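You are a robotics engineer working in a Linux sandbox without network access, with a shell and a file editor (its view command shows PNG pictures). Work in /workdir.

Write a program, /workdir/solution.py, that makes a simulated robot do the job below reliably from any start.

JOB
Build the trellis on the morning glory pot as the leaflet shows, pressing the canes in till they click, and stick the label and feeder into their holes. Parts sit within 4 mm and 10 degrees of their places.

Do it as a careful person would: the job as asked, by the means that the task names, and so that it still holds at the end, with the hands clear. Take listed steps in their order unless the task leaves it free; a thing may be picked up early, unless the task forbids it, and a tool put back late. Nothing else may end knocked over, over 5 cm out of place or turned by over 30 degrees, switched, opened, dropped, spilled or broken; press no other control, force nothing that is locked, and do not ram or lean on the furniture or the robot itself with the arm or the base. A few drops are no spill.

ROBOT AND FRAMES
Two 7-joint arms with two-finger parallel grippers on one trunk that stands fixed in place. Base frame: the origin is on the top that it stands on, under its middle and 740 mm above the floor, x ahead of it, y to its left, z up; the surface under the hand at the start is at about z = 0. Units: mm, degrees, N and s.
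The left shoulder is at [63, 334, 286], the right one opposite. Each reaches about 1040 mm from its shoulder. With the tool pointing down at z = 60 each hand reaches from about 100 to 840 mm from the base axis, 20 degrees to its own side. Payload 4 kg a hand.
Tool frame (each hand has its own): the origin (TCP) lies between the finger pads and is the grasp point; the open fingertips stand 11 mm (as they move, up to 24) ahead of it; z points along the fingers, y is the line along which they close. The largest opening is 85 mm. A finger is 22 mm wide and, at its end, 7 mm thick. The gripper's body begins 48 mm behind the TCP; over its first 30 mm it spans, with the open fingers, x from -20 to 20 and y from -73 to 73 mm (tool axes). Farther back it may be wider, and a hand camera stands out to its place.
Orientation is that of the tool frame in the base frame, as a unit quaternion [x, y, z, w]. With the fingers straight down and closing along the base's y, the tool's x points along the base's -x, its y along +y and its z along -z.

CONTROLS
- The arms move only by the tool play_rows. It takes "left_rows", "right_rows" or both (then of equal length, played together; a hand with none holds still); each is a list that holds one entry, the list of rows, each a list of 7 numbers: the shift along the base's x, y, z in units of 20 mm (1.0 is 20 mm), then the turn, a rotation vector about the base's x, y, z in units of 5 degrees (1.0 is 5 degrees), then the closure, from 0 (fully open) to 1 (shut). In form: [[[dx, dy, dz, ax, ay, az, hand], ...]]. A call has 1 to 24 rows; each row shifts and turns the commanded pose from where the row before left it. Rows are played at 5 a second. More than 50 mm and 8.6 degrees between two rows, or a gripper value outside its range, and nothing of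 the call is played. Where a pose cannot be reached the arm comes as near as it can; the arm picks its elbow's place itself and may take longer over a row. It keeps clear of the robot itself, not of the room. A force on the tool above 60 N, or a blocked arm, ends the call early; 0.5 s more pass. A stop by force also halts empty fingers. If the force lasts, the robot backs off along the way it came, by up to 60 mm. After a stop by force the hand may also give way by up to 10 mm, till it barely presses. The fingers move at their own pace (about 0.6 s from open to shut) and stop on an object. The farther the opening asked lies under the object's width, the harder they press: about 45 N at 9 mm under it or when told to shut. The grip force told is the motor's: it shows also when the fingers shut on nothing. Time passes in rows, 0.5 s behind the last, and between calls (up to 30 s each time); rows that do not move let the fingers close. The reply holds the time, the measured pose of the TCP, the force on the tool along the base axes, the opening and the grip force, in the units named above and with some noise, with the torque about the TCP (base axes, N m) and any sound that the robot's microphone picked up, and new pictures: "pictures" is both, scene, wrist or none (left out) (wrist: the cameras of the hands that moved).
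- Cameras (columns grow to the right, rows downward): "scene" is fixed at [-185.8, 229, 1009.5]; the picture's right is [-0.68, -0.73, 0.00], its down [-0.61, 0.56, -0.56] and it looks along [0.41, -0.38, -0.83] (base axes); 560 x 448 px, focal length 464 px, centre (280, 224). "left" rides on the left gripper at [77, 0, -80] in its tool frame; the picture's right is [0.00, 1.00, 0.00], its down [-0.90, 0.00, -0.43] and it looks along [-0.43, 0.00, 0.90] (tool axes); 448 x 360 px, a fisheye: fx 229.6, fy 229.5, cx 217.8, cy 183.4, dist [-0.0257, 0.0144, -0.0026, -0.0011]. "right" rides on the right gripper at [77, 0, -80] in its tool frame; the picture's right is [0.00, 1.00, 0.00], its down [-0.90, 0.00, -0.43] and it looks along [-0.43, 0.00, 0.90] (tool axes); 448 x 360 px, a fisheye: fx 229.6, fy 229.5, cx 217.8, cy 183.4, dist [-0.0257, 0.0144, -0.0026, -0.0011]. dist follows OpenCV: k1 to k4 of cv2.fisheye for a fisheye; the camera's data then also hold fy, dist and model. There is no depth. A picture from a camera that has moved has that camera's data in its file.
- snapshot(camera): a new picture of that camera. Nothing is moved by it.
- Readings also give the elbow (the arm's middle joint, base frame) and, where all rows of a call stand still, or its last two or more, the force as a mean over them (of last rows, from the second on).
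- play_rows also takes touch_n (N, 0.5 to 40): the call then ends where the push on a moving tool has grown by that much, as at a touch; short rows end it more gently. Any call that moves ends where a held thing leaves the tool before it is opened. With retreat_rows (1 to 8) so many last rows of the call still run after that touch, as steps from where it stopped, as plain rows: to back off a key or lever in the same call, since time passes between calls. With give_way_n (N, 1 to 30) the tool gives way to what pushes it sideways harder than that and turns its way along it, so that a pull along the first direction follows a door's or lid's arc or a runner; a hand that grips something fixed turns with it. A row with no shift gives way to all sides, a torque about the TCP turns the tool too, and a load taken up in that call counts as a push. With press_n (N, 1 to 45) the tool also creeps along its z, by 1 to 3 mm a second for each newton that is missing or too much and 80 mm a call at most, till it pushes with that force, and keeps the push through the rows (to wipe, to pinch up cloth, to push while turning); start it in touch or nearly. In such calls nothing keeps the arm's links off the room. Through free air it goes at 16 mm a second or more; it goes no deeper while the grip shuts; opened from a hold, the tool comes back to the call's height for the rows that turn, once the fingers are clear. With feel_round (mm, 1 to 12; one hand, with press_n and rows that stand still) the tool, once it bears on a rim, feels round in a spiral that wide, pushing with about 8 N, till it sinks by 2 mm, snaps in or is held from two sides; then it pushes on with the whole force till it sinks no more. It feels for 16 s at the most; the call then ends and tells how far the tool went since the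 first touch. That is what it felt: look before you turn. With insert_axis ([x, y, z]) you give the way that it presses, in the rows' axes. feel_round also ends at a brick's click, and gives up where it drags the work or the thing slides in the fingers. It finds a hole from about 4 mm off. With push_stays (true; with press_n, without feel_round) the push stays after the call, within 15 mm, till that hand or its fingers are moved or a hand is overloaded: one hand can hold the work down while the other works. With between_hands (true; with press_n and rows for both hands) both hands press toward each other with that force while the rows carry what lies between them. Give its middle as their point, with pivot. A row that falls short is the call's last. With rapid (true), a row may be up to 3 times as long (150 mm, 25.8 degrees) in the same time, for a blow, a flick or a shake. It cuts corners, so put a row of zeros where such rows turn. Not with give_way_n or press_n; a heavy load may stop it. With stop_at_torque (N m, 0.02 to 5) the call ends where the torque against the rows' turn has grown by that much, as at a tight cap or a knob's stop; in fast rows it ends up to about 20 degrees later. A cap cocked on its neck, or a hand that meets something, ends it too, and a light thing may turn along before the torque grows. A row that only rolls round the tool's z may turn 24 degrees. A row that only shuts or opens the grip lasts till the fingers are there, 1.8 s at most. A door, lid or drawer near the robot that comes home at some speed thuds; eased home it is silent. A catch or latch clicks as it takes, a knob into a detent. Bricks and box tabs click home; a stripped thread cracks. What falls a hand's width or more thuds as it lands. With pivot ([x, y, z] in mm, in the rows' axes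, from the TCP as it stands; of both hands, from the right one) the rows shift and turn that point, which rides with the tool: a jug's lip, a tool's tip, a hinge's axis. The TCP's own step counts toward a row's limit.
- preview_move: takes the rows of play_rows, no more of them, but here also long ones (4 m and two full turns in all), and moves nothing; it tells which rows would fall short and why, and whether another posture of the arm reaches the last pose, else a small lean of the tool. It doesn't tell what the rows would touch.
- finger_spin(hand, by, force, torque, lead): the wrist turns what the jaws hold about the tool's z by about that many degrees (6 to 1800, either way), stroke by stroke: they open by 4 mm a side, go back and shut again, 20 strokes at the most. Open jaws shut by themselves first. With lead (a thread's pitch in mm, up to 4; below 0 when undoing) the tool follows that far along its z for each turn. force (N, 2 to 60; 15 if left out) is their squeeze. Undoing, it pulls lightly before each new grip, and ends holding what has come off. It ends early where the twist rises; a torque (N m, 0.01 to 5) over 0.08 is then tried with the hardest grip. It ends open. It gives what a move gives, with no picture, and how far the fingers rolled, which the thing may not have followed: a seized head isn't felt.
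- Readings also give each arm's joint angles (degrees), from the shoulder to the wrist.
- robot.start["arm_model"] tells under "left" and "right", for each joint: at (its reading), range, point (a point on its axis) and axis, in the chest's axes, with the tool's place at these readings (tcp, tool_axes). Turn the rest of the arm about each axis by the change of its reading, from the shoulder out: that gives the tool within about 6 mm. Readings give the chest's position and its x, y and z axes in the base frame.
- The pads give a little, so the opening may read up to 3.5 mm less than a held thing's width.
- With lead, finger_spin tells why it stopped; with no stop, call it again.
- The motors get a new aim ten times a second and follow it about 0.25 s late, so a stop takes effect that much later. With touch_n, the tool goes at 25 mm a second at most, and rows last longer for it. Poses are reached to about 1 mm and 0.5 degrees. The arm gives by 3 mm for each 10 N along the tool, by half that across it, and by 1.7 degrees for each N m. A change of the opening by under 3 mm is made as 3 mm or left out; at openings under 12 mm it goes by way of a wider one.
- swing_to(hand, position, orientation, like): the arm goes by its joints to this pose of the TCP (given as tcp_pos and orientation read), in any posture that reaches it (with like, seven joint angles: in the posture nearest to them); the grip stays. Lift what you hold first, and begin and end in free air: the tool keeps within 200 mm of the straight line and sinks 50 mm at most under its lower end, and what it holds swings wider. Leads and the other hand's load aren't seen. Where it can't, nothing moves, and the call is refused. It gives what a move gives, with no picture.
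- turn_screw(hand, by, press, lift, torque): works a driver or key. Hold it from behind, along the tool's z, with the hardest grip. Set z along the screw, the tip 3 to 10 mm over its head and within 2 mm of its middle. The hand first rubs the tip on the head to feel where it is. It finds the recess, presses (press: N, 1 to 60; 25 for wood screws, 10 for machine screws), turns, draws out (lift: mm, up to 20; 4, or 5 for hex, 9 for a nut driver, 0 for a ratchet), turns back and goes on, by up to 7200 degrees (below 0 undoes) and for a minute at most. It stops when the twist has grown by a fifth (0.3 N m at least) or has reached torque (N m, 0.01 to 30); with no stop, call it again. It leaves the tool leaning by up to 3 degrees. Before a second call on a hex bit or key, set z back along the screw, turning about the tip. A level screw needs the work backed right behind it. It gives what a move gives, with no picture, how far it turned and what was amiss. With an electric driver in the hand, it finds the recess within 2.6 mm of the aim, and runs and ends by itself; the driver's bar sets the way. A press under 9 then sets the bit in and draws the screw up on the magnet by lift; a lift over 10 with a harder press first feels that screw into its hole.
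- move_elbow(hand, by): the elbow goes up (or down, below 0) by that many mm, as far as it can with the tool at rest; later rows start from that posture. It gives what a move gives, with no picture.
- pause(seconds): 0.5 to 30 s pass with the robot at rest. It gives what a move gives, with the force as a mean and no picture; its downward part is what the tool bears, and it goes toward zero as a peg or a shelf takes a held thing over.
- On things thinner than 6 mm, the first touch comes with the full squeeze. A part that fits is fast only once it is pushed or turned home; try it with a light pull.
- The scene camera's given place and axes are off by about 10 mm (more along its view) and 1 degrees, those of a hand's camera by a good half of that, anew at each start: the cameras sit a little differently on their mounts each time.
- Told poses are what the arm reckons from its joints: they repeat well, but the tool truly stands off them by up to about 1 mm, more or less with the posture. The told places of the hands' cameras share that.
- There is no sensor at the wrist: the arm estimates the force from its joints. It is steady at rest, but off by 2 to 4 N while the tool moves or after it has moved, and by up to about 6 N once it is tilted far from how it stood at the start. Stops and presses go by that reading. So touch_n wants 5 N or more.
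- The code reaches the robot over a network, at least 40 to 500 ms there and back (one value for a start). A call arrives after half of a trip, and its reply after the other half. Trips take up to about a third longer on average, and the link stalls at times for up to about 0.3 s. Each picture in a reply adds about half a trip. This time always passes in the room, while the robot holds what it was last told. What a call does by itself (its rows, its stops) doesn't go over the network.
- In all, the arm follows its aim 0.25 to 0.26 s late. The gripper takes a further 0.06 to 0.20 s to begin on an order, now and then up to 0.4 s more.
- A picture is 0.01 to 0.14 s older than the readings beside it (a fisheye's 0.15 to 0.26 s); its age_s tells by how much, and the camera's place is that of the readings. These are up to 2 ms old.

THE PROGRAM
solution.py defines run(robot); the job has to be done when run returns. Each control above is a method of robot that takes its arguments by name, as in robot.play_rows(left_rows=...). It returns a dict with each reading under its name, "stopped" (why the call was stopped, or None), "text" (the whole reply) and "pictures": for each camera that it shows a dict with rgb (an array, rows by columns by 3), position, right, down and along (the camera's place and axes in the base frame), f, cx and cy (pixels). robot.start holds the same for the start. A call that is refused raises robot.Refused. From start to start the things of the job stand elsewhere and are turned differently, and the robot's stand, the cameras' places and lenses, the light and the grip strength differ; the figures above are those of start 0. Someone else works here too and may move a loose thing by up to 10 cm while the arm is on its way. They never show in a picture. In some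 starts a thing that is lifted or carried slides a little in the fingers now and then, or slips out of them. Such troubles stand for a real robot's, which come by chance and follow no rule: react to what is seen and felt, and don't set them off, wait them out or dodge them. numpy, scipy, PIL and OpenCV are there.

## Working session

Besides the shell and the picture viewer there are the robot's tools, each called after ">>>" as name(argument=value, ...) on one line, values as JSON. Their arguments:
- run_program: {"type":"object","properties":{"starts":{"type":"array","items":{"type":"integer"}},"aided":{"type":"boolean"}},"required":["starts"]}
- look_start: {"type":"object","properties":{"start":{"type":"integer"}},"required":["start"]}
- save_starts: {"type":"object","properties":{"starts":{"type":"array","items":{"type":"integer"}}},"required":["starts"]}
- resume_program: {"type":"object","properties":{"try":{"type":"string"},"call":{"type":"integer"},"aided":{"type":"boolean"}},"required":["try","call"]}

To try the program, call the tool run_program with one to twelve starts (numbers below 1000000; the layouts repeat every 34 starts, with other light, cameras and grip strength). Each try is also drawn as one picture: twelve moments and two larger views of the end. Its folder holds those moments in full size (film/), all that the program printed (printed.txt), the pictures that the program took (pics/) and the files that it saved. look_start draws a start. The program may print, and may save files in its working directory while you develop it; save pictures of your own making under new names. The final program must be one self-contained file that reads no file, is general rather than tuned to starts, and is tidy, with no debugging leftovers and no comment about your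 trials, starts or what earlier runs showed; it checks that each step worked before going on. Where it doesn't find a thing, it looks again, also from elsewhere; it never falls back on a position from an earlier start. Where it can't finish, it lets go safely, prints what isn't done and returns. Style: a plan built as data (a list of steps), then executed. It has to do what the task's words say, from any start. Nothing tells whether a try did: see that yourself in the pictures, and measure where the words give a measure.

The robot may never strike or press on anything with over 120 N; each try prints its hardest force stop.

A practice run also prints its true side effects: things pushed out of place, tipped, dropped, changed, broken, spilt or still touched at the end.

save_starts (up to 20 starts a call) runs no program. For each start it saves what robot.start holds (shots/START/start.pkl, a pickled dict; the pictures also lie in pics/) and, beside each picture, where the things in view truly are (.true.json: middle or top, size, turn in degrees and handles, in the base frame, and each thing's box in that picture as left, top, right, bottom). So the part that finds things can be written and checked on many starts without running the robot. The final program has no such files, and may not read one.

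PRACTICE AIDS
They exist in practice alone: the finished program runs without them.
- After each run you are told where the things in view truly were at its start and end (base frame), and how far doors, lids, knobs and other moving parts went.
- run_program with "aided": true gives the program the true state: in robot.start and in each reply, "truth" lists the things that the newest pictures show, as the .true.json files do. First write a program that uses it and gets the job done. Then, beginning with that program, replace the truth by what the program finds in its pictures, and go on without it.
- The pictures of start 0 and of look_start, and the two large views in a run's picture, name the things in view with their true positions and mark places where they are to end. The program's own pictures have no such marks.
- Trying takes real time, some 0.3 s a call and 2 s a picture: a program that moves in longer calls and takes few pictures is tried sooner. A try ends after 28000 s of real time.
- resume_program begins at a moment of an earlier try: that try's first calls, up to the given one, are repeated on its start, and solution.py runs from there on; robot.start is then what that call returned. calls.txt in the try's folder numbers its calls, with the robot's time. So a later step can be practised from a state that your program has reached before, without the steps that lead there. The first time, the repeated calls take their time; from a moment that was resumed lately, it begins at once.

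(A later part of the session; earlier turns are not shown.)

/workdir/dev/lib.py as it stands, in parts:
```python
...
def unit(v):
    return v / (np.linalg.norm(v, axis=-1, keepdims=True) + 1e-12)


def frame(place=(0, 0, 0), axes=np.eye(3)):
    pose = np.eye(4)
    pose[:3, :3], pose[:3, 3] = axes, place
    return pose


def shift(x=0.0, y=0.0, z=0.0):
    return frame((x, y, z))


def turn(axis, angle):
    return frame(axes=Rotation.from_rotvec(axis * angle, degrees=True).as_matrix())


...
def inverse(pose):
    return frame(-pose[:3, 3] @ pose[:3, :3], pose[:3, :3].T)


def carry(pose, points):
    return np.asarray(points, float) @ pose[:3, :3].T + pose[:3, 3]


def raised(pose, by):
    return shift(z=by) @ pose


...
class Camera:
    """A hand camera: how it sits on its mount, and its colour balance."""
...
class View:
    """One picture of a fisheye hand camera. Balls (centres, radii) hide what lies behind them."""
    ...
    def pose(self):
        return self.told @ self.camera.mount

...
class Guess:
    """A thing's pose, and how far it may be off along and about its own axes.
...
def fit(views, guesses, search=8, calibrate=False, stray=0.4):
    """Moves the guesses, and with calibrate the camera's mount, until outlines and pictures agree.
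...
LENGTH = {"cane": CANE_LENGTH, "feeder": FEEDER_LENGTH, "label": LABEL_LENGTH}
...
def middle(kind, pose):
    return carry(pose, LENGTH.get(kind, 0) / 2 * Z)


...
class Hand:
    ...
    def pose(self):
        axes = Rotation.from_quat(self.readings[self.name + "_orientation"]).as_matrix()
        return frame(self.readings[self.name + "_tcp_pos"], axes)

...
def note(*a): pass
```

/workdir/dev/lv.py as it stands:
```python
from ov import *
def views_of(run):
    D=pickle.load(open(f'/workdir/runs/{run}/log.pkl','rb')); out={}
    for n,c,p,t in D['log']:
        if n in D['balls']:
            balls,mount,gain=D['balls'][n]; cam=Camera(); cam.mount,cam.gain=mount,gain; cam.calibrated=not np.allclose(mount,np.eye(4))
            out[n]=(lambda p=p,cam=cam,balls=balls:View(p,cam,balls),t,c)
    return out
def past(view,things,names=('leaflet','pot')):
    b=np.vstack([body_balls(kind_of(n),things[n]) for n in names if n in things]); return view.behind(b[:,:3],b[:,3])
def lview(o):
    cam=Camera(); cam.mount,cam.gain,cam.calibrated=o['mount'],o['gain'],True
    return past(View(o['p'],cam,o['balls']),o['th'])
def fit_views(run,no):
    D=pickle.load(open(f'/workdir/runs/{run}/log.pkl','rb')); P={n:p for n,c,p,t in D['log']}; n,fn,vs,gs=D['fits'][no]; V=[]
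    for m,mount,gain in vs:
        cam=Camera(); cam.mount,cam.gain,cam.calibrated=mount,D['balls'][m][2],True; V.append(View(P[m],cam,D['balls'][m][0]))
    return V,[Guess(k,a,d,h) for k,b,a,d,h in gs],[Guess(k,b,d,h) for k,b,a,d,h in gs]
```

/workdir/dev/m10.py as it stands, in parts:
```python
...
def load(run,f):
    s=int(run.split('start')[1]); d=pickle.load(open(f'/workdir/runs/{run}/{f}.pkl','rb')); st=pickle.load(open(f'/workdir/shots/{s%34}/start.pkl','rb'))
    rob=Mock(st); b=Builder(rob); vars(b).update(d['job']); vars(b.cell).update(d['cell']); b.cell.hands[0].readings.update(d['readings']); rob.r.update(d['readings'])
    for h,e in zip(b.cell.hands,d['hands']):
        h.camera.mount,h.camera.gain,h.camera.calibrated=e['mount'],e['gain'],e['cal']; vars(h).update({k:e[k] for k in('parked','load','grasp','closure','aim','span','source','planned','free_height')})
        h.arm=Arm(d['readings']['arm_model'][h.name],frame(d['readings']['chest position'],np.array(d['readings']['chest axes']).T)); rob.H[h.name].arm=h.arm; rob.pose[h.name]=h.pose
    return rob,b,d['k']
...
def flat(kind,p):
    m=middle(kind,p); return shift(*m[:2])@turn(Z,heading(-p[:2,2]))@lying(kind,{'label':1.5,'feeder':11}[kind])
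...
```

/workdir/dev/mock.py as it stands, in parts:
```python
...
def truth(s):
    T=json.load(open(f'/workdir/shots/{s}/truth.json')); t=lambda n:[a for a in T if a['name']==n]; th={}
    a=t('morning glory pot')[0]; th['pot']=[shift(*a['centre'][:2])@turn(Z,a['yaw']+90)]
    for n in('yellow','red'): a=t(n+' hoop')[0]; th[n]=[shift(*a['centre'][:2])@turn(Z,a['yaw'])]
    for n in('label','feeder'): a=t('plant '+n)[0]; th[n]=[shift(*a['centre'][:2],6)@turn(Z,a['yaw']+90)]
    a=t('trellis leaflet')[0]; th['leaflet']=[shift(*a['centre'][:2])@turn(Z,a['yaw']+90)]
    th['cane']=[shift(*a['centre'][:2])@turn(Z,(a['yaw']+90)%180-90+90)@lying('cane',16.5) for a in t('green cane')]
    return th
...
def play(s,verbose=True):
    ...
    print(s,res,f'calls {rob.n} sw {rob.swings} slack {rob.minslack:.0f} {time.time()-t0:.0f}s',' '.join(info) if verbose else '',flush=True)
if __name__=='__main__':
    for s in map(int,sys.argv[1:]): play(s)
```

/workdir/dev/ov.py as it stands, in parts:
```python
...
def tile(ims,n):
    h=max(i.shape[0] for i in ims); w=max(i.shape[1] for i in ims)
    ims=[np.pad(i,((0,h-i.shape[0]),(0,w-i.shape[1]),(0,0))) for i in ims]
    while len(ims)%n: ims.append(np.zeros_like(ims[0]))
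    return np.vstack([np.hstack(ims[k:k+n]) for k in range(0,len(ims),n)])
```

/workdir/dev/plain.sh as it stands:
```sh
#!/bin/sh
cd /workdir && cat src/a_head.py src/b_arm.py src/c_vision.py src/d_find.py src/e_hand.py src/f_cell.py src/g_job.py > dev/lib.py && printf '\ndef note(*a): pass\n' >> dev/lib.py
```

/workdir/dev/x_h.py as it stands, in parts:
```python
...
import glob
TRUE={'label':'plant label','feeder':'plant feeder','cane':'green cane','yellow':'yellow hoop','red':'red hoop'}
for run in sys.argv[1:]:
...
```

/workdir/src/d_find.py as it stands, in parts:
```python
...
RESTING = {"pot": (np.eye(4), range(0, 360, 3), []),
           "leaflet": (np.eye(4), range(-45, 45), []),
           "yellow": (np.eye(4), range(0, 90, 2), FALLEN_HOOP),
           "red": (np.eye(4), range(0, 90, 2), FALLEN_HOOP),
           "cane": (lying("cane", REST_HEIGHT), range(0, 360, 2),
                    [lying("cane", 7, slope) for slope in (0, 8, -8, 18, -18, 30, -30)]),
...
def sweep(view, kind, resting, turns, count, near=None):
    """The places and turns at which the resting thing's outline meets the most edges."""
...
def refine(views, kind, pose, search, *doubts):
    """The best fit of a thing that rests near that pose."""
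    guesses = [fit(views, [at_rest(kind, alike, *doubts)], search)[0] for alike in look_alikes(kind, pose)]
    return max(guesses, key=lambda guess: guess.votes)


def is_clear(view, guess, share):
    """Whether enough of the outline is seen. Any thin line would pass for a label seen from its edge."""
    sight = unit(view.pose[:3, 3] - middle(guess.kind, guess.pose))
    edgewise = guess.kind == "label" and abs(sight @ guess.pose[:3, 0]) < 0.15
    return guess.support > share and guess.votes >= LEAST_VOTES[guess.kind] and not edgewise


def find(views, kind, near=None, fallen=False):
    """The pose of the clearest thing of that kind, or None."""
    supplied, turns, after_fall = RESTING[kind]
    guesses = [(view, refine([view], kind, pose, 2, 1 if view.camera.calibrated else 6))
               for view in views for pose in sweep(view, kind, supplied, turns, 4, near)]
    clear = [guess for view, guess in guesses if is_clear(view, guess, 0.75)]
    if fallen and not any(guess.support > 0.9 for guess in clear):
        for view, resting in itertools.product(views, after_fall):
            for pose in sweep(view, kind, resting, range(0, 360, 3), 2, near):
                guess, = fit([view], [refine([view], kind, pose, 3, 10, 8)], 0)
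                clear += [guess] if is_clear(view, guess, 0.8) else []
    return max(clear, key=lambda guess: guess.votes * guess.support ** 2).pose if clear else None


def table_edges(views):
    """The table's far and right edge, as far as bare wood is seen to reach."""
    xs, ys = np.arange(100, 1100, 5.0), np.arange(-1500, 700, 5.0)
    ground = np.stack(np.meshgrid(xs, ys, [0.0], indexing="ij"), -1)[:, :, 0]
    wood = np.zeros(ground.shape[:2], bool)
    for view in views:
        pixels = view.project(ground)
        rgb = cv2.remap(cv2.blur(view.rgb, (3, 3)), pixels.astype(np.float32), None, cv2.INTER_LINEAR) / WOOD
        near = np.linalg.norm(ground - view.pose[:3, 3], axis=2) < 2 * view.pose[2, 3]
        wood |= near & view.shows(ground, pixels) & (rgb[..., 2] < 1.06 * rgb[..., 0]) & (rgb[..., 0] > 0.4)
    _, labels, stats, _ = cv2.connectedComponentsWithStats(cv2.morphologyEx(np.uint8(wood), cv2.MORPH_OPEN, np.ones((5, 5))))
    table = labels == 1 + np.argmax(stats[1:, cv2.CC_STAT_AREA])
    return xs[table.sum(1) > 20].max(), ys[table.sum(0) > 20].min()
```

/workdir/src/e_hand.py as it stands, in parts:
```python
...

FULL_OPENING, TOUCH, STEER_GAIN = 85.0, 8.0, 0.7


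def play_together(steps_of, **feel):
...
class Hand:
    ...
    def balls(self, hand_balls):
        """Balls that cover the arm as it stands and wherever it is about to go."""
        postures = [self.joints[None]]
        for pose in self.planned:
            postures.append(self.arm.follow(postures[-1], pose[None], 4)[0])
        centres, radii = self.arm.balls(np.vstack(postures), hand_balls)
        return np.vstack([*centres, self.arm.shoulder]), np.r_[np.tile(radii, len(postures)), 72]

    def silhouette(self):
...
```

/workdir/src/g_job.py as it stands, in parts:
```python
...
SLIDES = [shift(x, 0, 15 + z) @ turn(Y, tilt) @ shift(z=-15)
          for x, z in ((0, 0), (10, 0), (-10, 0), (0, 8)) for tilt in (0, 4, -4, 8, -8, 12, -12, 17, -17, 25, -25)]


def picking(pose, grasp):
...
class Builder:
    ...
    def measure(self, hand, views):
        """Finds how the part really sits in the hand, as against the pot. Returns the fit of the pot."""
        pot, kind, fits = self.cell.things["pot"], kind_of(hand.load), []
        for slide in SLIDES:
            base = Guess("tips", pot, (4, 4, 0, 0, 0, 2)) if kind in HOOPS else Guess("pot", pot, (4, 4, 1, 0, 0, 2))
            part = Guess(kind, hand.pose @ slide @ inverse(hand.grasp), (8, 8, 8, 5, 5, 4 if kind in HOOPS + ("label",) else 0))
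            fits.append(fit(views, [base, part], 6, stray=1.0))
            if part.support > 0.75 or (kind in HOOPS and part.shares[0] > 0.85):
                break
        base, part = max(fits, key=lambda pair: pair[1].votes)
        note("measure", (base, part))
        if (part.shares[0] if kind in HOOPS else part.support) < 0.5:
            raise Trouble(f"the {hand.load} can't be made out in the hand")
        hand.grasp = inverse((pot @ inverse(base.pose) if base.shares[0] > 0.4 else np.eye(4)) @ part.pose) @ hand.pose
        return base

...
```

```bash
cd /workdir/dev; export OMP_NUM_THREADS=1 OPENBLAS_NUM_THREADS=1; cat > ms.py <<'E'
from lv import *
import glob,time,sys
np.set_printoptions(precision=1,suppress=True,linewidth=200)
TN={'label':'plant label','feeder':'plant feeder','cane':'green cane'}
def cases(runs):
    for run in runs:
        try: D=pickle.load(open(f'/workdir/runs/{run}/log.pkl','rb'))
        except Exception: continue
        P={n:(p,t) for n,c,p,t in D['log']}; groups={}
        for no,(n,fn,vs,gs) in enumerate(D['fits']):
            if fn=='measure' and gs[1][0] in TN: groups.setdefault(n,[]).append(no)
        for n,nos in groups.items():
            _,fn,vs,gs=D['fits'][nos[-1]]; V=[]
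            for m,mount,gain in vs:
                cam=Camera(); cam.mount,cam.gain,cam.calibrated=mount,D['balls'][m][2],True; V.append(View(P[m][0],cam,D['balls'][m][0]))
            kind=gs[1][0]; part=gs[1][2]; m=middle(kind,part); T=[a for a in P[vs[0][0]][1] or [] if a['name']==TN[kind]]
            if not T: continue
            a=min(T,key=lambda a:np.linalg.norm(a['centre']-m))
            if np.linalg.norm(a['centre']-m)>3.5: continue
            C=D['balls'][vs[-1][0]][0][0]; tools=[]
            for c in np.split(C,2):
                z=unit(c[19]-c[18]); o=c[19]+75*z; x=unit(c[20]+98*z-o); tools.append(frame(o,np.column_stack([x,np.cross(z,x),z])))
            tool=min(tools,key=lambda t:np.linalg.norm(t[:3,3]-carry(part,(LENGTH[kind]*.75)*Z)))
            yield run,n,kind,V,gs[0][1],part,tool,a['centre'][2]-m[2]
def old(views,pot,kind,tool,grasp):
    fits=[]
    for slide in SLIDES:
        base=Guess("pot", pot, (4, 4, 1, 0, 0, 2)); part = Guess(kind, tool @ slide @ inverse(grasp), (8, 8, 8, 5, 5, 4 if kind in HOOPS + ("label",) else 0))
        fits.append(fit(views, [base, part], 6, stray=1.0))
        if part.support > 0.75: break
    return max(fits, key=lambda pair: pair[1].votes)
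def new(views,pot,kind,tool,grasp,offs=(0,4,-4,-8,8,-12,-16,-20,-24)):
    base,part=old(views,pot,kind,tool,grasp)
    fits=[fit(views,[replace(base),replace(part,pose=part.pose@shift(z=o))],0,stray=1.0) for o in offs]
    return max(fits, key=lambda pair: pair[1].votes)
def main(runs,methods):
    rng=np.random.default_rng(1); R={}
    for run,n,kind,V,pot,part,tool,dz in cases(runs):
        for drop in (0,rng.uniform(5,14),rng.uniform(14,24)):
            tilt=rng.uniform(-1,1)*{'cane':4}.get(kind,12)*(drop>0)
            believed=raised(tool@shift(z=15)@turn(Y,tilt)@shift(z=-15)@inverse(tool)@part,drop); out=[]
            for f in methods:
                t0=time.time(); b,g=f(V,pot,kind,tool,inverse(believed)@tool); e=g.pose[:3,3]-part[:3,3]; e[2]-=dz
                R.setdefault((kind,int(drop>0)+int(drop>14),f.__name__),[]).append((np.hypot(*e[:2]),abs(e[2]),g.support,time.time()-t0)); out.append((e,round(g.support,2),int(g.votes)))
            if np.abs(out[-1][0]).max()>4: print(run,n,kind,round(drop),round(tilt),out,flush=True)
    for k,v in sorted(R.items()):
        v=np.array(v); print(k,len(v),'xy>2:',(v[:,0]>2).sum(),'z>4:',(v[:,1]>4).sum(),'z>6:',(v[:,1]>6).sum(),'lowsup',(v[:,2]<.5).sum(),'t',v[:,3].mean().round(2))
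RUNS=[r.split('/')[-1] for r in sorted(glob.glob('/workdir/runs/03[58]_*')+glob.glob('/workdir/runs/041_*'))]
if __name__=='__main__': main(RUNS,[old,new])
E
timeout 560 python3 ms.py 2>&1 | tail -70
```

```text
035_start3 75 label 20 0 [(array([  3.4, -12.3,  15.7]), np.float64(0.65), 99), (array([ 2.1, -8.4, 14.4]), np.float64(0.67), 101)]
('cane', 0, 'new') 79 xy>2: 0 z>4: 0 z>6: 0 lowsup 0 t 0.43
('cane', 0, 'old') 79 xy>2: 0 z>4: 0 z>6: 0 lowsup 0 t 0.05
('cane', 1, 'new') 79 xy>2: 0 z>4: 0 z>6: 0 lowsup 0 t 0.44
('cane', 1, 'old') 79 xy>2: 0 z>4: 8 z>6: 8 lowsup 0 t 0.05
('cane', 2, 'new') 79 xy>2: 0 z>4: 0 z>6: 0 lowsup 0 t 0.63
('cane', 2, 'old') 79 xy>2: 0 z>4: 36 z>6: 36 lowsup 0 t 0.24
('feeder', 0, 'new') 16 xy>2: 0 z>4: 0 z>6: 0 lowsup 0 t 0.76
('feeder', 0, 'old') 16 xy>2: 0 z>4: 0 z>6: 0 lowsup 0 t 0.18
('feeder', 1, 'new') 16 xy>2: 0 z>4: 0 z>6: 0 lowsup 0 t 0.74
('feeder', 1, 'old') 16 xy>2: 0 z>4: 0 z>6: 0 lowsup 0 t 0.15
('feeder', 2, 'new') 16 xy>2: 0 z>4: 0 z>6: 0 lowsup 0 t 1.15
('feeder', 2, 'old') 16 xy>2: 0 z>4: 0 z>6: 0 lowsup 0 t 0.56
('label', 0, 'new') 19 xy>2: 0 z>4: 0 z>6: 0 lowsup 0 t 0.8
('label', 0, 'old') 19 xy>2: 0 z>4: 0 z>6: 0 lowsup 0 t 0.23
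('label', 1, 'new') 19 xy>2: 0 z>4: 0 z>6: 0 lowsup 0 t 0.84
('label', 1, 'old') 19 xy>2: 0 z>4: 0 z>6: 0 lowsup 0 t 0.27
('label', 2, 'new') 19 xy>2: 1 z>4: 1 z>6: 1 lowsup 0 t 1.54
('label', 2, 'old') 19 xy>2: 3 z>4: 6 z>6: 6 lowsup 0 t 0.98
```

```bash
cd /workdir; export OMP_NUM_THREADS=1 OPENBLAS_NUM_THREADS=1; python3 - <<'E'
p='src/g_job.py'; s=open(p).read()
s=s.replace('''        base, part = max(fits, key=lambda pair: pair[1].votes)
        note("measure"''','''        base, part = max(fits, key=lambda pair: pair[1].votes)
        if kind in LENGTH:      # its long sides don't tell how far it has slid along them
            fits = [fit(views, [replace(base), replace(part, pose=part.pose @ shift(z=by))], 0, stray=1.0) for by in SLIDES_ALONG]
            base, part = max(fits, key=lambda pair: pair[1].votes)
        note("measure"''')
s=s.replace('''17, -17, 25, -25)]
''','''17, -17, 25, -25)]
SLIDES_ALONG = (0, -4, 4, -8, 8, -12, -16, -20, -24)
''')
open(p,'w').write(s)
p='src/e_hand.py'; s=open(p).read()
s=s.replace('''        return np.vstack([*centres, self.arm.shoulder]), np.r_[np.tile(radii, len(postures)), 72]
''','''        radii = radii + WORKING_ROOM * bool(self.planned)
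        return np.vstack([*centres, self.arm.shoulder]), np.r_[np.tile(radii, len(postures)), 72]
''')
s=s.replace('''FULL_OPENING, TOUCH, STEER_GAIN = 85.0, 8.0, 0.7
''','''FULL_OPENING, TOUCH, STEER_GAIN = 85.0, 8.0, 0.7
WORKING_ROOM = 20.0     # the robot holds a hand back that comes too near the other one
''')
open(p,'w').write(s)
E
sh dev/plain.sh; cd dev; (timeout 570 python3 mock.py $(seq 0 16) > /tmp/m0.txt 2>&1 &  timeout 570 python3 mock.py $(seq 17 33) > /tmp/m1.txt 2>&1; wait); cut -c1-230 /tmp/m0.txt /tmp/m1.txt
```

```text
0 OK calls 586 sw 221 slack 1 69s 84/22 85/31 ll:R1 76/32 fr:R88 52/32 c1:R15 60/26 c2:L6 62/32 c3:R15 16/26 c4:L18 87/32 yw:R21 55/32 P4[(15,[15,15])] rd:R15 60/32 P5[(14,[30,0])]
1 OK calls 550 sw 185 slack -0 67s 85/22 90/22 ll:L8 72/32 fr:L101 64/32 c1:R18 60/26 c2:L17 71/32 c3:R15 82/32 c4:L15 62/32 yw:L66 45/27 P4[(10,[15,15])] rd:R54 55/32 P7[(9,[0,15])]
2 OK calls 545 sw 180 slack 9 63s 70/22 85/22 ll:L5 76/32 fr:R99 64/32 c1:R17 60/32 c2:L6 81/32 c3:R15 40/26 c4:L6 87/32 yw:R3 48/27 P4[(11,[15,15])] rd:R27 48/32 P5[(10,[15,0])]
3 OK calls 557 sw 192 slack 7 53s 32/31 85/22 ll:R5 27/26 fr:R2 12/21 c1:R12 19/26 c2:R12 16/17 c3:R18 12/26 c4:R18 28/21 yw:R9 30/32 P1[(29,[75,0])] rd:R49 40/38 P2[(34,[75,0])]
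4 OK calls 553 sw 188 slack 3 54s 32/31 85/22 ll:R12 14/26 fr:R24 12/21 c1:R14 19/26 c2:R12 28/26 c3:R12 19/21 c4:R6 26/17 yw:R3 30/32 P1[(30,[75,0])] rd:R33 30/32 P2[(27,[75,0])]
5 OK calls 547 sw 182 slack 1 65s 85/22 84/22 ll:L8 64/32 fr:R111 60/32 c1:R18 60/32 c2:L18 64/32 c3:R18 60/26 c4:L15 71/32 yw:R57 37/27 P4[(10,[15,15])] rd:R18 54/32 P6[(11,[15,15])]
6 OK calls 547 sw 182 slack 2 64s 70/22 84/22 ll:L8 71/32 fr:R13 60/32 c1:R17 60/32 c2:L6 90/32 c3:R15 40/26 c4:L15 71/32 yw:R63 48/27 P4[(11,[15,15])] rd:R45 48/32 P5[(10,[15,0])]
7 OK calls 546 sw 181 slack 7 67s 73/22 85/22 ll:R8 0/32 fr:R99 64/32 c1:R45 60/32 c2:L15 71/32 c3:R15 40/26 c4:L15 71/32 yw:R69 48/27 P4[(12,[15,15])] rd:R33 42/38 P5[(13,[15,0])]
17 OK calls 567 sw 202 slack 1 68s 78/22 85/22 ll:L8 71/32 fr:R13 64/32 c1:R21 60/32 c2:L6 81/32 c3:R15 40/26 c4:L6 87/32 yw:R39 48/27 P4[(11,[15,15])] rd:R45 48/32 P5[(10,[15,0])]
18 OK calls 521 sw 156 slack 1 68s 74/22 85/22 ll:L8 55/32 fr:R100 60/32 c1:R18 71/26 c2:L21 64/32 c3:R18 60/26 c4:L15 71/32 yw:R57 48/27 P4[(10,[15,15])] rd:R39 54/32 P6[(10,[15,15])]
19 OK calls 539 sw 174 slack 1 65s 85/22 90/22 ll:L1 64/32 fr:R100 60/32 c1:R18 60/32 c2:L18 64/32 c3:R78 60/26 c4:L15 71/32 yw:L12 48/27 P4[(11,[15,15])] rd:R0 54/32 P6[(10,[15,15])]
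20 OK calls 539 sw 174 slack 1 65s 74/22 85/22 ll:L5 71/32 fr:R89 60/32 c1:R18 60/32 c2:L18 64/32 c3:R15 60/26 c4:L15 71/32 yw:R21 48/27 P4[(10,[15,15])] rd:R21 54/32 P6[(10,[15,15])]
21 OK calls 533 sw 168 slack 1 68s 74/22 85/22 ll:L8 55/32 fr:R78 60/32 c1:R18 71/26 c2:L17 67/32 c3:R18 60/26 c4:L18 71/32 yw:L30 48/27 P4[(10,[15,15])] rd:R54 54/32 P6[(11,[15,15])]
22 OK calls 573 sw 208 slack -0 66s 70/22 85/22 ll:L8 81/32 fr:R44 10/32 c1:R21 48/32 c2:L6 90/32 c3:R15 28/26 c4:L15 71/32 yw:R69 48/27 P3[(13,[15,15])] rd:R51 37/32 P4[(11,[15,0])]
23 OK calls 532 sw 167 slack 1 64s 85/22 85/22 ll:L8 64/32 fr:R78 60/32 c1:R18 71/26 c2:L6 64/32 c3:R15 48/26 c4:L15 71/32 yw:R45 48/27 P4[(12,[15,15])] rd:R57 54/32 P6[(10,[15,15])]
24 OK calls 580 sw 215 slack -1 77s 84/22 85/22 ll:L8 64/32 fr:L101 64/32 c1:R18 60/32 c2:L17 71/32 c3:R18 71/32 c4:L15 62/32 yw:L12 37/27 P4[(12,[15,15])] rd:R0 55/27 P6[(11,[0,15])]
```

```bash
cd /workdir/dev; export OMP_NUM_THREADS=1 OPENBLAS_NUM_THREADS=1; cat > m17.py <<'E'
from mock import *
S.WORKING_ROOM=float(sys.argv[1])
for s in sys.argv[2:]: play(int(s))
E
(timeout 570 python3 m17.py 0 0 7 22 3 4 9 > /tmp/m0.txt 2>&1 &  timeout 570 python3 m17.py 20 9 13 29 33 14 > /tmp/m1.txt 2>&1; wait); cut -c1-230 /tmp/m0.txt /tmp/m1.txt
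```

```text
0 OK calls 605 sw 240 slack 1 78s 84/22 85/31 ll:R1 80/26 fr:R88 64/32 c1:R15 60/26 c2:L6 87/32 c3:R15 64/26 c4:L15 87/32 yw:R21 52/27 P4[(20,[30,15])] rd:R0 45/27 P5[(9,[15,0])]
7 OK calls 548 sw 183 slack 7 70s 73/22 90/22 ll:R8 71/32 fr:R110 60/32 c1:R45 60/32 c2:L15 81/32 c3:R15 40/26 c4:L15 80/32 yw:R3 60/27 P4[(10,[15,15])] rd:R21 60/27 P5[(8,[15,0])]
22 OK calls 568 sw 203 slack -0 67s 70/22 85/22 ll:L8 64/32 fr:R99 48/32 c1:R21 60/32 c2:L6 72/32 c3:R15 52/21 c4:L15 80/32 yw:R69 48/27 P3[(12,[15,15])] rd:R51 30/27 P4[(11,[15,0])]
3 OK calls 558 sw 193 slack 7 58s 32/31 85/22 ll:R5 27/26 fr:R13 12/21 c1:R12 19/26 c2:R12 28/21 c3:R18 12/26 c4:R18 40/21 yw:R9 30/27 P1[(29,[75,0])] rd:R49 42/32 P2[(34,[75,0])]
4 OK calls 553 sw 188 slack 3 55s 32/31 85/22 ll:R12 16/26 fr:R24 12/21 c1:R14 19/26 c2:R12 28/21 c3:R12 15/21 c4:R6 28/21 yw:R3 30/27 P1[(30,[75,0])] rd:R33 30/27 P2[(27,[75,0])]
9 OK calls 564 sw 199 slack 0 65s 52/22 85/22 ll:R5 41/21 fr:R101 28/26 c1:R23 48/32 c2:L3 80/26 c3:R21 40/26 c4:L0 81/32 yw:R51 37/27 P2[(23,[45,15])] rd:R9 40/27 P3[(13,[45,0])]
9 OK calls 566 sw 201 slack 0 69s 52/22 85/22 ll:R5 41/26 fr:R101 40/26 c1:R23 48/32 c2:L3 80/32 c3:R21 34/26 c4:L0 71/32 yw:R51 40/32 P2[(23,[45,15])] rd:R9 30/32 P3[(19,[45,0])]
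13 OK calls 588 sw 222 slack 3 73s 70/22 85/22 ll:L5 87/32 fr:R33 15/32 c1:L2 60/26 c2:L0 81/32 c3:R15 28/26 c4:L0 83/32 yw:R54 60/38 P3[(21,[45,15])] rd:R51 37/32 P4[(11,[15,0])]
29 OK calls 548 sw 183 slack 7 65s 70/22 85/22 ll:L8 71/32 fr:R121 52/32 c1:R45 60/32 c2:L0 71/32 c3:R15 64/26 c4:L6 87/32 yw:R3 48/27 P4[(11,[15,15])] rd:R39 48/32 P5[(8,[15,0])]
33 OK calls 550 sw 185 slack 8 70s 70/22 85/22 ll:L7 64/32 fr:R99 55/21 c1:R45 60/32 c2:L15 81/32 c3:R15 40/26 c4:L15 71/32 yw:R30 42/38 P4[(16,[15,15])] rd:R21 48/32 P5[(8,[15,0])]
14 OK calls 533 sw 168 slack 1 68s 85/22 84/22 ll:L8 64/32 fr:R111 60/32 c1:R18 71/26 c2:L17 67/32 c3:R15 48/26 c4:L15 71/32 yw:L48 48/27 P4[(10,[15,15])] rd:R0 54/32 P6[(10,[15,15])]
```

```bash
cd /workdir; export OMP_NUM_THREADS=1 OPENBLAS_NUM_THREADS=1; python3 - <<'E'
p='src/e_hand.py'; s=open(p).read()
s=s.replace('''        radii = radii + WORKING_ROOM * bool(self.planned)
        return np.vstack([*centres, self.arm.shoulder]), np.r_[np.tile(radii, len(postures)), 72]
''','''        return (np.vstack([*centres, self.arm.shoulder, *(pose[:3, 3] for pose in self.planned)]),
                np.r_[np.tile(radii, len(postures)), 72, [WORKING_ROOM] * len(self.planned)])
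''')
s=s.replace('''WORKING_ROOM = 20.0     # the robot holds a hand back that comes too near the other one
''','''WORKING_ROOM = 55.0     # kept free round a working hand's TCP, as the robot holds its hands apart
''')
open(p,'w').write(s)
p='src/d_find.py'; s=open(p).read()
old=s[s.index('def find('):s.index('def table_edges')]
new='''def find(views, kind, near=None, fallen=False):
    """The pose of the clearest thing of that kind, or None. A fallen thing is first taken to lie flat."""
    supplied, turns, after_fall = RESTING[kind]
    guesses = [(view, refine([view], kind, pose, 2, 1 if view.camera.calibrated else 6))
               for view in views for pose in sweep(view, kind, supplied, turns, 4, near)]
    clear = [guess for view, guess in guesses if is_clear(view, guess, 0.75)]
    for restings, doubts in ((after_fall[:1], (1, 0.5)), (after_fall, (10, 8))):
        if fallen and not any(guess.support > 0.88 for guess in clear):
            for view, resting in itertools.product(views, restings):
                for pose in sweep(view, kind, resting, range(0, 360, 3), 2, near):
                    guess, = fit([view], [refine([view], kind, pose, 3, *doubts)], 0)
                    clear += [guess] if is_clear(view, guess, 0.8) else []
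    return max(clear, key=lambda guess: guess.votes * guess.support ** 2).pose if clear else None


'''
s=s.replace(old,new); open(p,'w').write(s)
E
sh dev/plain.sh; cd dev; (timeout 570 python3 m17.py 55 0 7 22 3 4 9 > /tmp/m0.txt 2>&1 &  timeout 570 python3 m17.py 55 13 29 33 14 2 1 > /tmp/m1.txt 2>&1; wait); cut -c1-230 /tmp/m0.txt /tmp/m1.txt; ls ../runs | grep 039; grep -h "SIGHT" ../runs/039_*/printed.txt | cut -c1-150 | head -50
```

```text
0 OK calls 594 sw 229 slack 1 76s 84/22 85/31 ll:R1 90/32 fr:R88 64/32 c1:R15 71/26 c2:L6 80/32 c3:R15 64/32 c4:L15 87/32 yw:R21 54/27 P4[(20,[30,15])] rd:R0 42/38 P5[(14,[15,0])]
7 OK calls 551 sw 186 slack 7 72s 73/22 90/22 ll:R8 40/32 fr:R110 60/32 c1:R45 60/32 c2:L15 81/32 c3:R15 64/26 c4:L15 80/32 yw:R3 60/27 P4[(10,[15,15])] rd:R21 60/27 P5[(8,[15,0])]
22 OK calls 560 sw 195 slack 5 70s 70/22 85/22 ll:L8 64/32 fr:R99 48/32 c1:R21 60/32 c2:L6 72/32 c3:R15 45/32 c4:L15 72/32 yw:R69 48/27 P3[(13,[15,15])] rd:R39 48/27 P4[(9,[15,0])]
3 OK calls 562 sw 197 slack 7 58s 32/31 85/22 ll:R5 16/26 fr:R2 15/21 c1:R12 19/26 c2:R12 26/21 c3:R18 19/21 c4:R18 28/21 yw:R9 30/27 P1[(29,[75,0])] rd:R49 42/32 P2[(34,[75,0])]
4 OK calls 549 sw 184 slack 3 58s 32/31 85/22 ll:R12 16/26 fr:R24 12/21 c1:R14 19/26 c2:R12 28/26 c3:R12 15/21 c4:R6 28/26 yw:R3 30/27 P1[(30,[75,0])] rd:R33 30/27 P2[(27,[75,0])]
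9 OK calls 559 sw 194 slack 0 70s 56/22 85/22 ll:R5 40/21 fr:R123 24/26 c1:R23 48/32 c2:L3 52/32 c3:R21 28/26 c4:L0 81/32 yw:R39 52/32 P2[(24,[45,15])] rd:R9 24/27 P3[(18,[45,0])]
13 OK calls 556 sw 191 slack 7 71s 70/22 85/22 ll:L5 64/32 fr:R88 48/32 c1:L2 81/32 c2:L0 90/32 c3:R15 34/26 c4:L0 80/32 yw:R69 48/27 P3[(13,[15,15])] rd:R39 48/27 P4[(9,[15,0])]
29 OK calls 557 sw 192 slack 7 70s 78/22 85/22 ll:L8 64/32 fr:R99 60/32 c1:R45 60/32 c2:L0 81/32 c3:R15 64/26 c4:L6 80/32 yw:R3 60/27 P4[(10,[15,15])] rd:R39 60/27 P5[(8,[15,0])]
33 OK calls 549 sw 184 slack 8 70s 70/22 85/22 ll:L7 64/32 fr:R99 60/32 c1:R45 60/32 c2:L15 81/32 c3:R15 64/26 c4:L15 80/32 yw:R21 60/27 P4[(10,[15,15])] rd:R21 60/27 P5[(8,[15,0])]
14 OK calls 534 sw 169 slack 5 72s 85/22 84/22 ll:L8 72/32 fr:R111 60/32 c1:R18 71/26 c2:L17 67/32 c3:R15 55/32 c4:L15 80/32 yw:L48 60/27 P4[(10,[15,15])] rd:R0 42/27 P6[(13,[0,15])]
2 OK calls 549 sw 184 slack 11 70s 73/22 84/22 ll:L5 71/32 fr:R99 60/32 c1:R17 60/32 c2:L6 81/32 c3:R15 64/26 c4:L6 80/32 yw:R3 60/27 P4[(10,[15,15])] rd:R21 60/27 P5[(8,[15,0])]
1 OK calls 555 sw 190 slack 0 72s 90/22 85/22 ll:L8 72/32 fr:L101 72/32 c1:R18 64/32 c2:L17 71/32 c3:R15 82/32 c4:L15 87/32 yw:L66 55/27 P4[(10,[15,15])] rd:R36 45/27 P7[(9,[0,15])]
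039_start35
039_start36
039_start39
039_start40
039_start42
039_start44
SIGHT label at [575.19  67.05  50.2 ] err [ 2.19  2.05 -0.8 ] yaw 18.9/-71.0 tilt 0.2/4
SIGHT label at [569.94 235.63   4.24] err [-1.06  1.63  1.24] yaw -38.0/-3.0 tilt 87.9/88
SIGHT feeder at [588.07   5.86  61.46] err [ 0.07  0.86 -0.54] yaw -0.0/-82.0 tilt 0.9/4
SIGHT feeder at [456.09 -57.94  18.95] err [0.09 1.06 6.95] yaw 23.4/-65.0 tilt 81.0/90
SIGHT feeder at [461.75 -62.56  18.74] err [ 5.75 -3.56  6.74] yaw 39.5/-65.0 tilt 73.5/90
SIGHT feeder at [458.9  -62.42  16.45] err [ 2.9  -3.42  4.45] yaw 42.9/-65.0 tilt 80.8/90
SIGHT feeder at [456.16 -59.66  11.9 ] err [ 0.16 -0.66 -0.1 ] yaw 85.5/-65.0 tilt 88.6/90
SIGHT label at [ 530.18 -349.43   50.55] err [ 2.18 -0.43 -0.45] yaw 20.2/-70.0 tilt 0.4/5
SIGHT label at [ 454.73 -376.23    3.35] err [1.73 0.77 1.35] yaw 52.8/-45.0 tilt 95.4/90
SIGHT label at [ 454.32 -375.92    3.74] err [1.32 0.08 1.74] yaw 45.5/-45.0 tilt 95.1/90
SIGHT label at [ 455.57 -376.13    3.5 ] err [1.57 0.87 1.5 ] yaw 43.7/-44.0 tilt 96.5/90
SIGHT label at [ 456.03 -377.35    4.89] err [ 1.03 -0.35  2.89] yaw 41.6/-45.0 tilt 95.9/90
SIGHT feeder at [ 549.88 -408.21   61.11] err [ 0.88 -1.21 -0.89] yaw -96.0/-85.0 tilt 1.7/6
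SIGHT feeder at [ 717.85 -459.87    6.87] err [ 0.85  6.13 -5.13] yaw 111.7/26.0 tilt 81.1/90
SIGHT feeder at [ 718.27 -461.99    6.92] err [ 1.27  4.01 -5.08] yaw 111.6/26.0 tilt 80.8/90
SIGHT feeder at [ 720.09 -461.17    6.46] err [ 3.09  4.83 -5.54] yaw 111.5/26.0 tilt 80.6/90
SIGHT feeder at [ 718.89 -459.62    6.74] err [ 1.89  6.38 -5.26] yaw 111.7/26.0 tilt 81.0/90
SIGHT label at [ 596.24 -104.62    5.25] err [ 1.24 -0.62  3.25] yaw 1.4/-90.0 tilt 98.4/90
SIGHT label at [ 597.76 -104.27    3.8 ] err [ 2.76 -0.27  1.8 ] yaw 3.0/-90.0 tilt 95.9/90
SIGHT label at [ 597.11 -103.87    4.26] err [ 2.11 -0.87  2.26] yaw 6.9/-90.0 tilt 95.5/90
SIGHT label at [529.46  10.56  29.3 ] err [ 133.46    5.56 -107.7 ] yaw 177.0/0.0 tilt 79.2/8
SIGHT label at [237.52 609.37  -5.24] err [-2.48 -3.63 -7.24] yaw 43.2/-14.0 tilt 91.0/90
SIGHT feeder at [ 511.01 -151.74   61.21] err [ 0.01 -0.74 -0.79] yaw 128.0/-108.0 tilt 0.6/4
SIGHT feeder at [ 564.42 -271.48   13.6 ] err [-1.58  3.52 -1.4 ] yaw 106.9/-145.0 tilt 74.1/93
SIGHT feeder at [ 561.82 -273.02   18.15] err [-4.18  1.98  3.15] yaw 109.0/-145.0 tilt 76.8/93
SIGHT feeder at [ 561.52 -273.05   18.76] err [-4.48  1.95  3.76] yaw 109.1/-145.0 tilt 76.7/93
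SIGHT feeder at [ 561.57 -273.11   18.96] err [-4.43  1.89  3.96] yaw 109.1/-145.0 tilt 76.7/93
SIGHT label at [ 572.1  -292.4    50.18] err [ 2.1  -0.4  -0.82] yaw 15.0/-74.0 tilt 0.3/0
SIGHT feeder at [ 581.28 -351.11   63.19] err [-0.72 -2.11  1.19] yaw 56.0/-82.0 tilt 1.3/5
SIGHT feeder at [ 529.32 -330.09   33.46] err [-0.68 -3.09  3.46] yaw -176.9/-83.0 tilt 114.2/112
SIGHT feeder at [ 528.9  -328.76   31.08] err [-1.1  -1.76  1.08] yaw -176.9/-83.0 tilt 114.5/112
SIGHT feeder at [ 528.98 -328.37   30.35] err [-1.02 -1.37  0.35] yaw -176.9/-83.0 tilt 114.6/112
SIGHT feeder at [ 529.15 -328.16   29.97] err [-0.85 -1.16 -0.03] yaw -176.9/-83.0 tilt 114.6/112
SIGHT label at [573.17 -61.11  50.44] err [ 3.17  0.89 -0.56] yaw -5.0/-94.0 tilt 0.1/2
SIGHT label at [488.31 -90.33  -1.94] err [ 4.31  0.67 -3.94] yaw -95.5/-143.0 tilt 91.8/90
SIGHT label at [487.64 -93.08  -1.47] err [ 3.64 -2.08 -3.47] yaw -92.8/-143.0 tilt 91.9/90
SIGHT label at [486.92 -92.16  -0.57] err [ 2.92 -1.16 -2.57] yaw -94.1/-143.0 tilt 91.8/90
SIGHT label at [485.98 -91.12   0.43] err [ 1.98 -0.12 -1.57] yaw -100.1/-143.0 tilt 91.4/90
SIGHT feeder at [545.32 -94.44  82.94] err [-22.68  32.56  20.94] yaw 122.7/-90.0 tilt 57.7/6
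SIGHT feeder at [ 584.13 -114.76   63.6 ] err [0.13 1.24 1.6 ] yaw -56.0/-107.0 tilt 1.4/6
SIGHT feeder at [583.7   -1.54  12.87] err [0.7  1.46 0.87] yaw -114.0/-25.0 tilt 87.3/90
SIGHT label at [ 435.32 -117.84   49.92] err [-2.68  0.16 -1.08] yaw 19.1/-72.0 tilt 0.2/5
SIGHT label at [583.39 -26.61   4.1 ] err [0.39 1.39 2.1 ] yaw 40.4/-49.0 tilt 95.6/90
SIGHT feeder at [ 451.32 -177.97   61.94] err [-1.68  0.03 -0.06] yaw 128.0/-64.0 tilt 0.7/3
SIGHT feeder at [ 374.56 -188.31    6.73] err [-2.44 -4.31 -5.27] yaw 121.6/32.0 tilt 86.8/90
```

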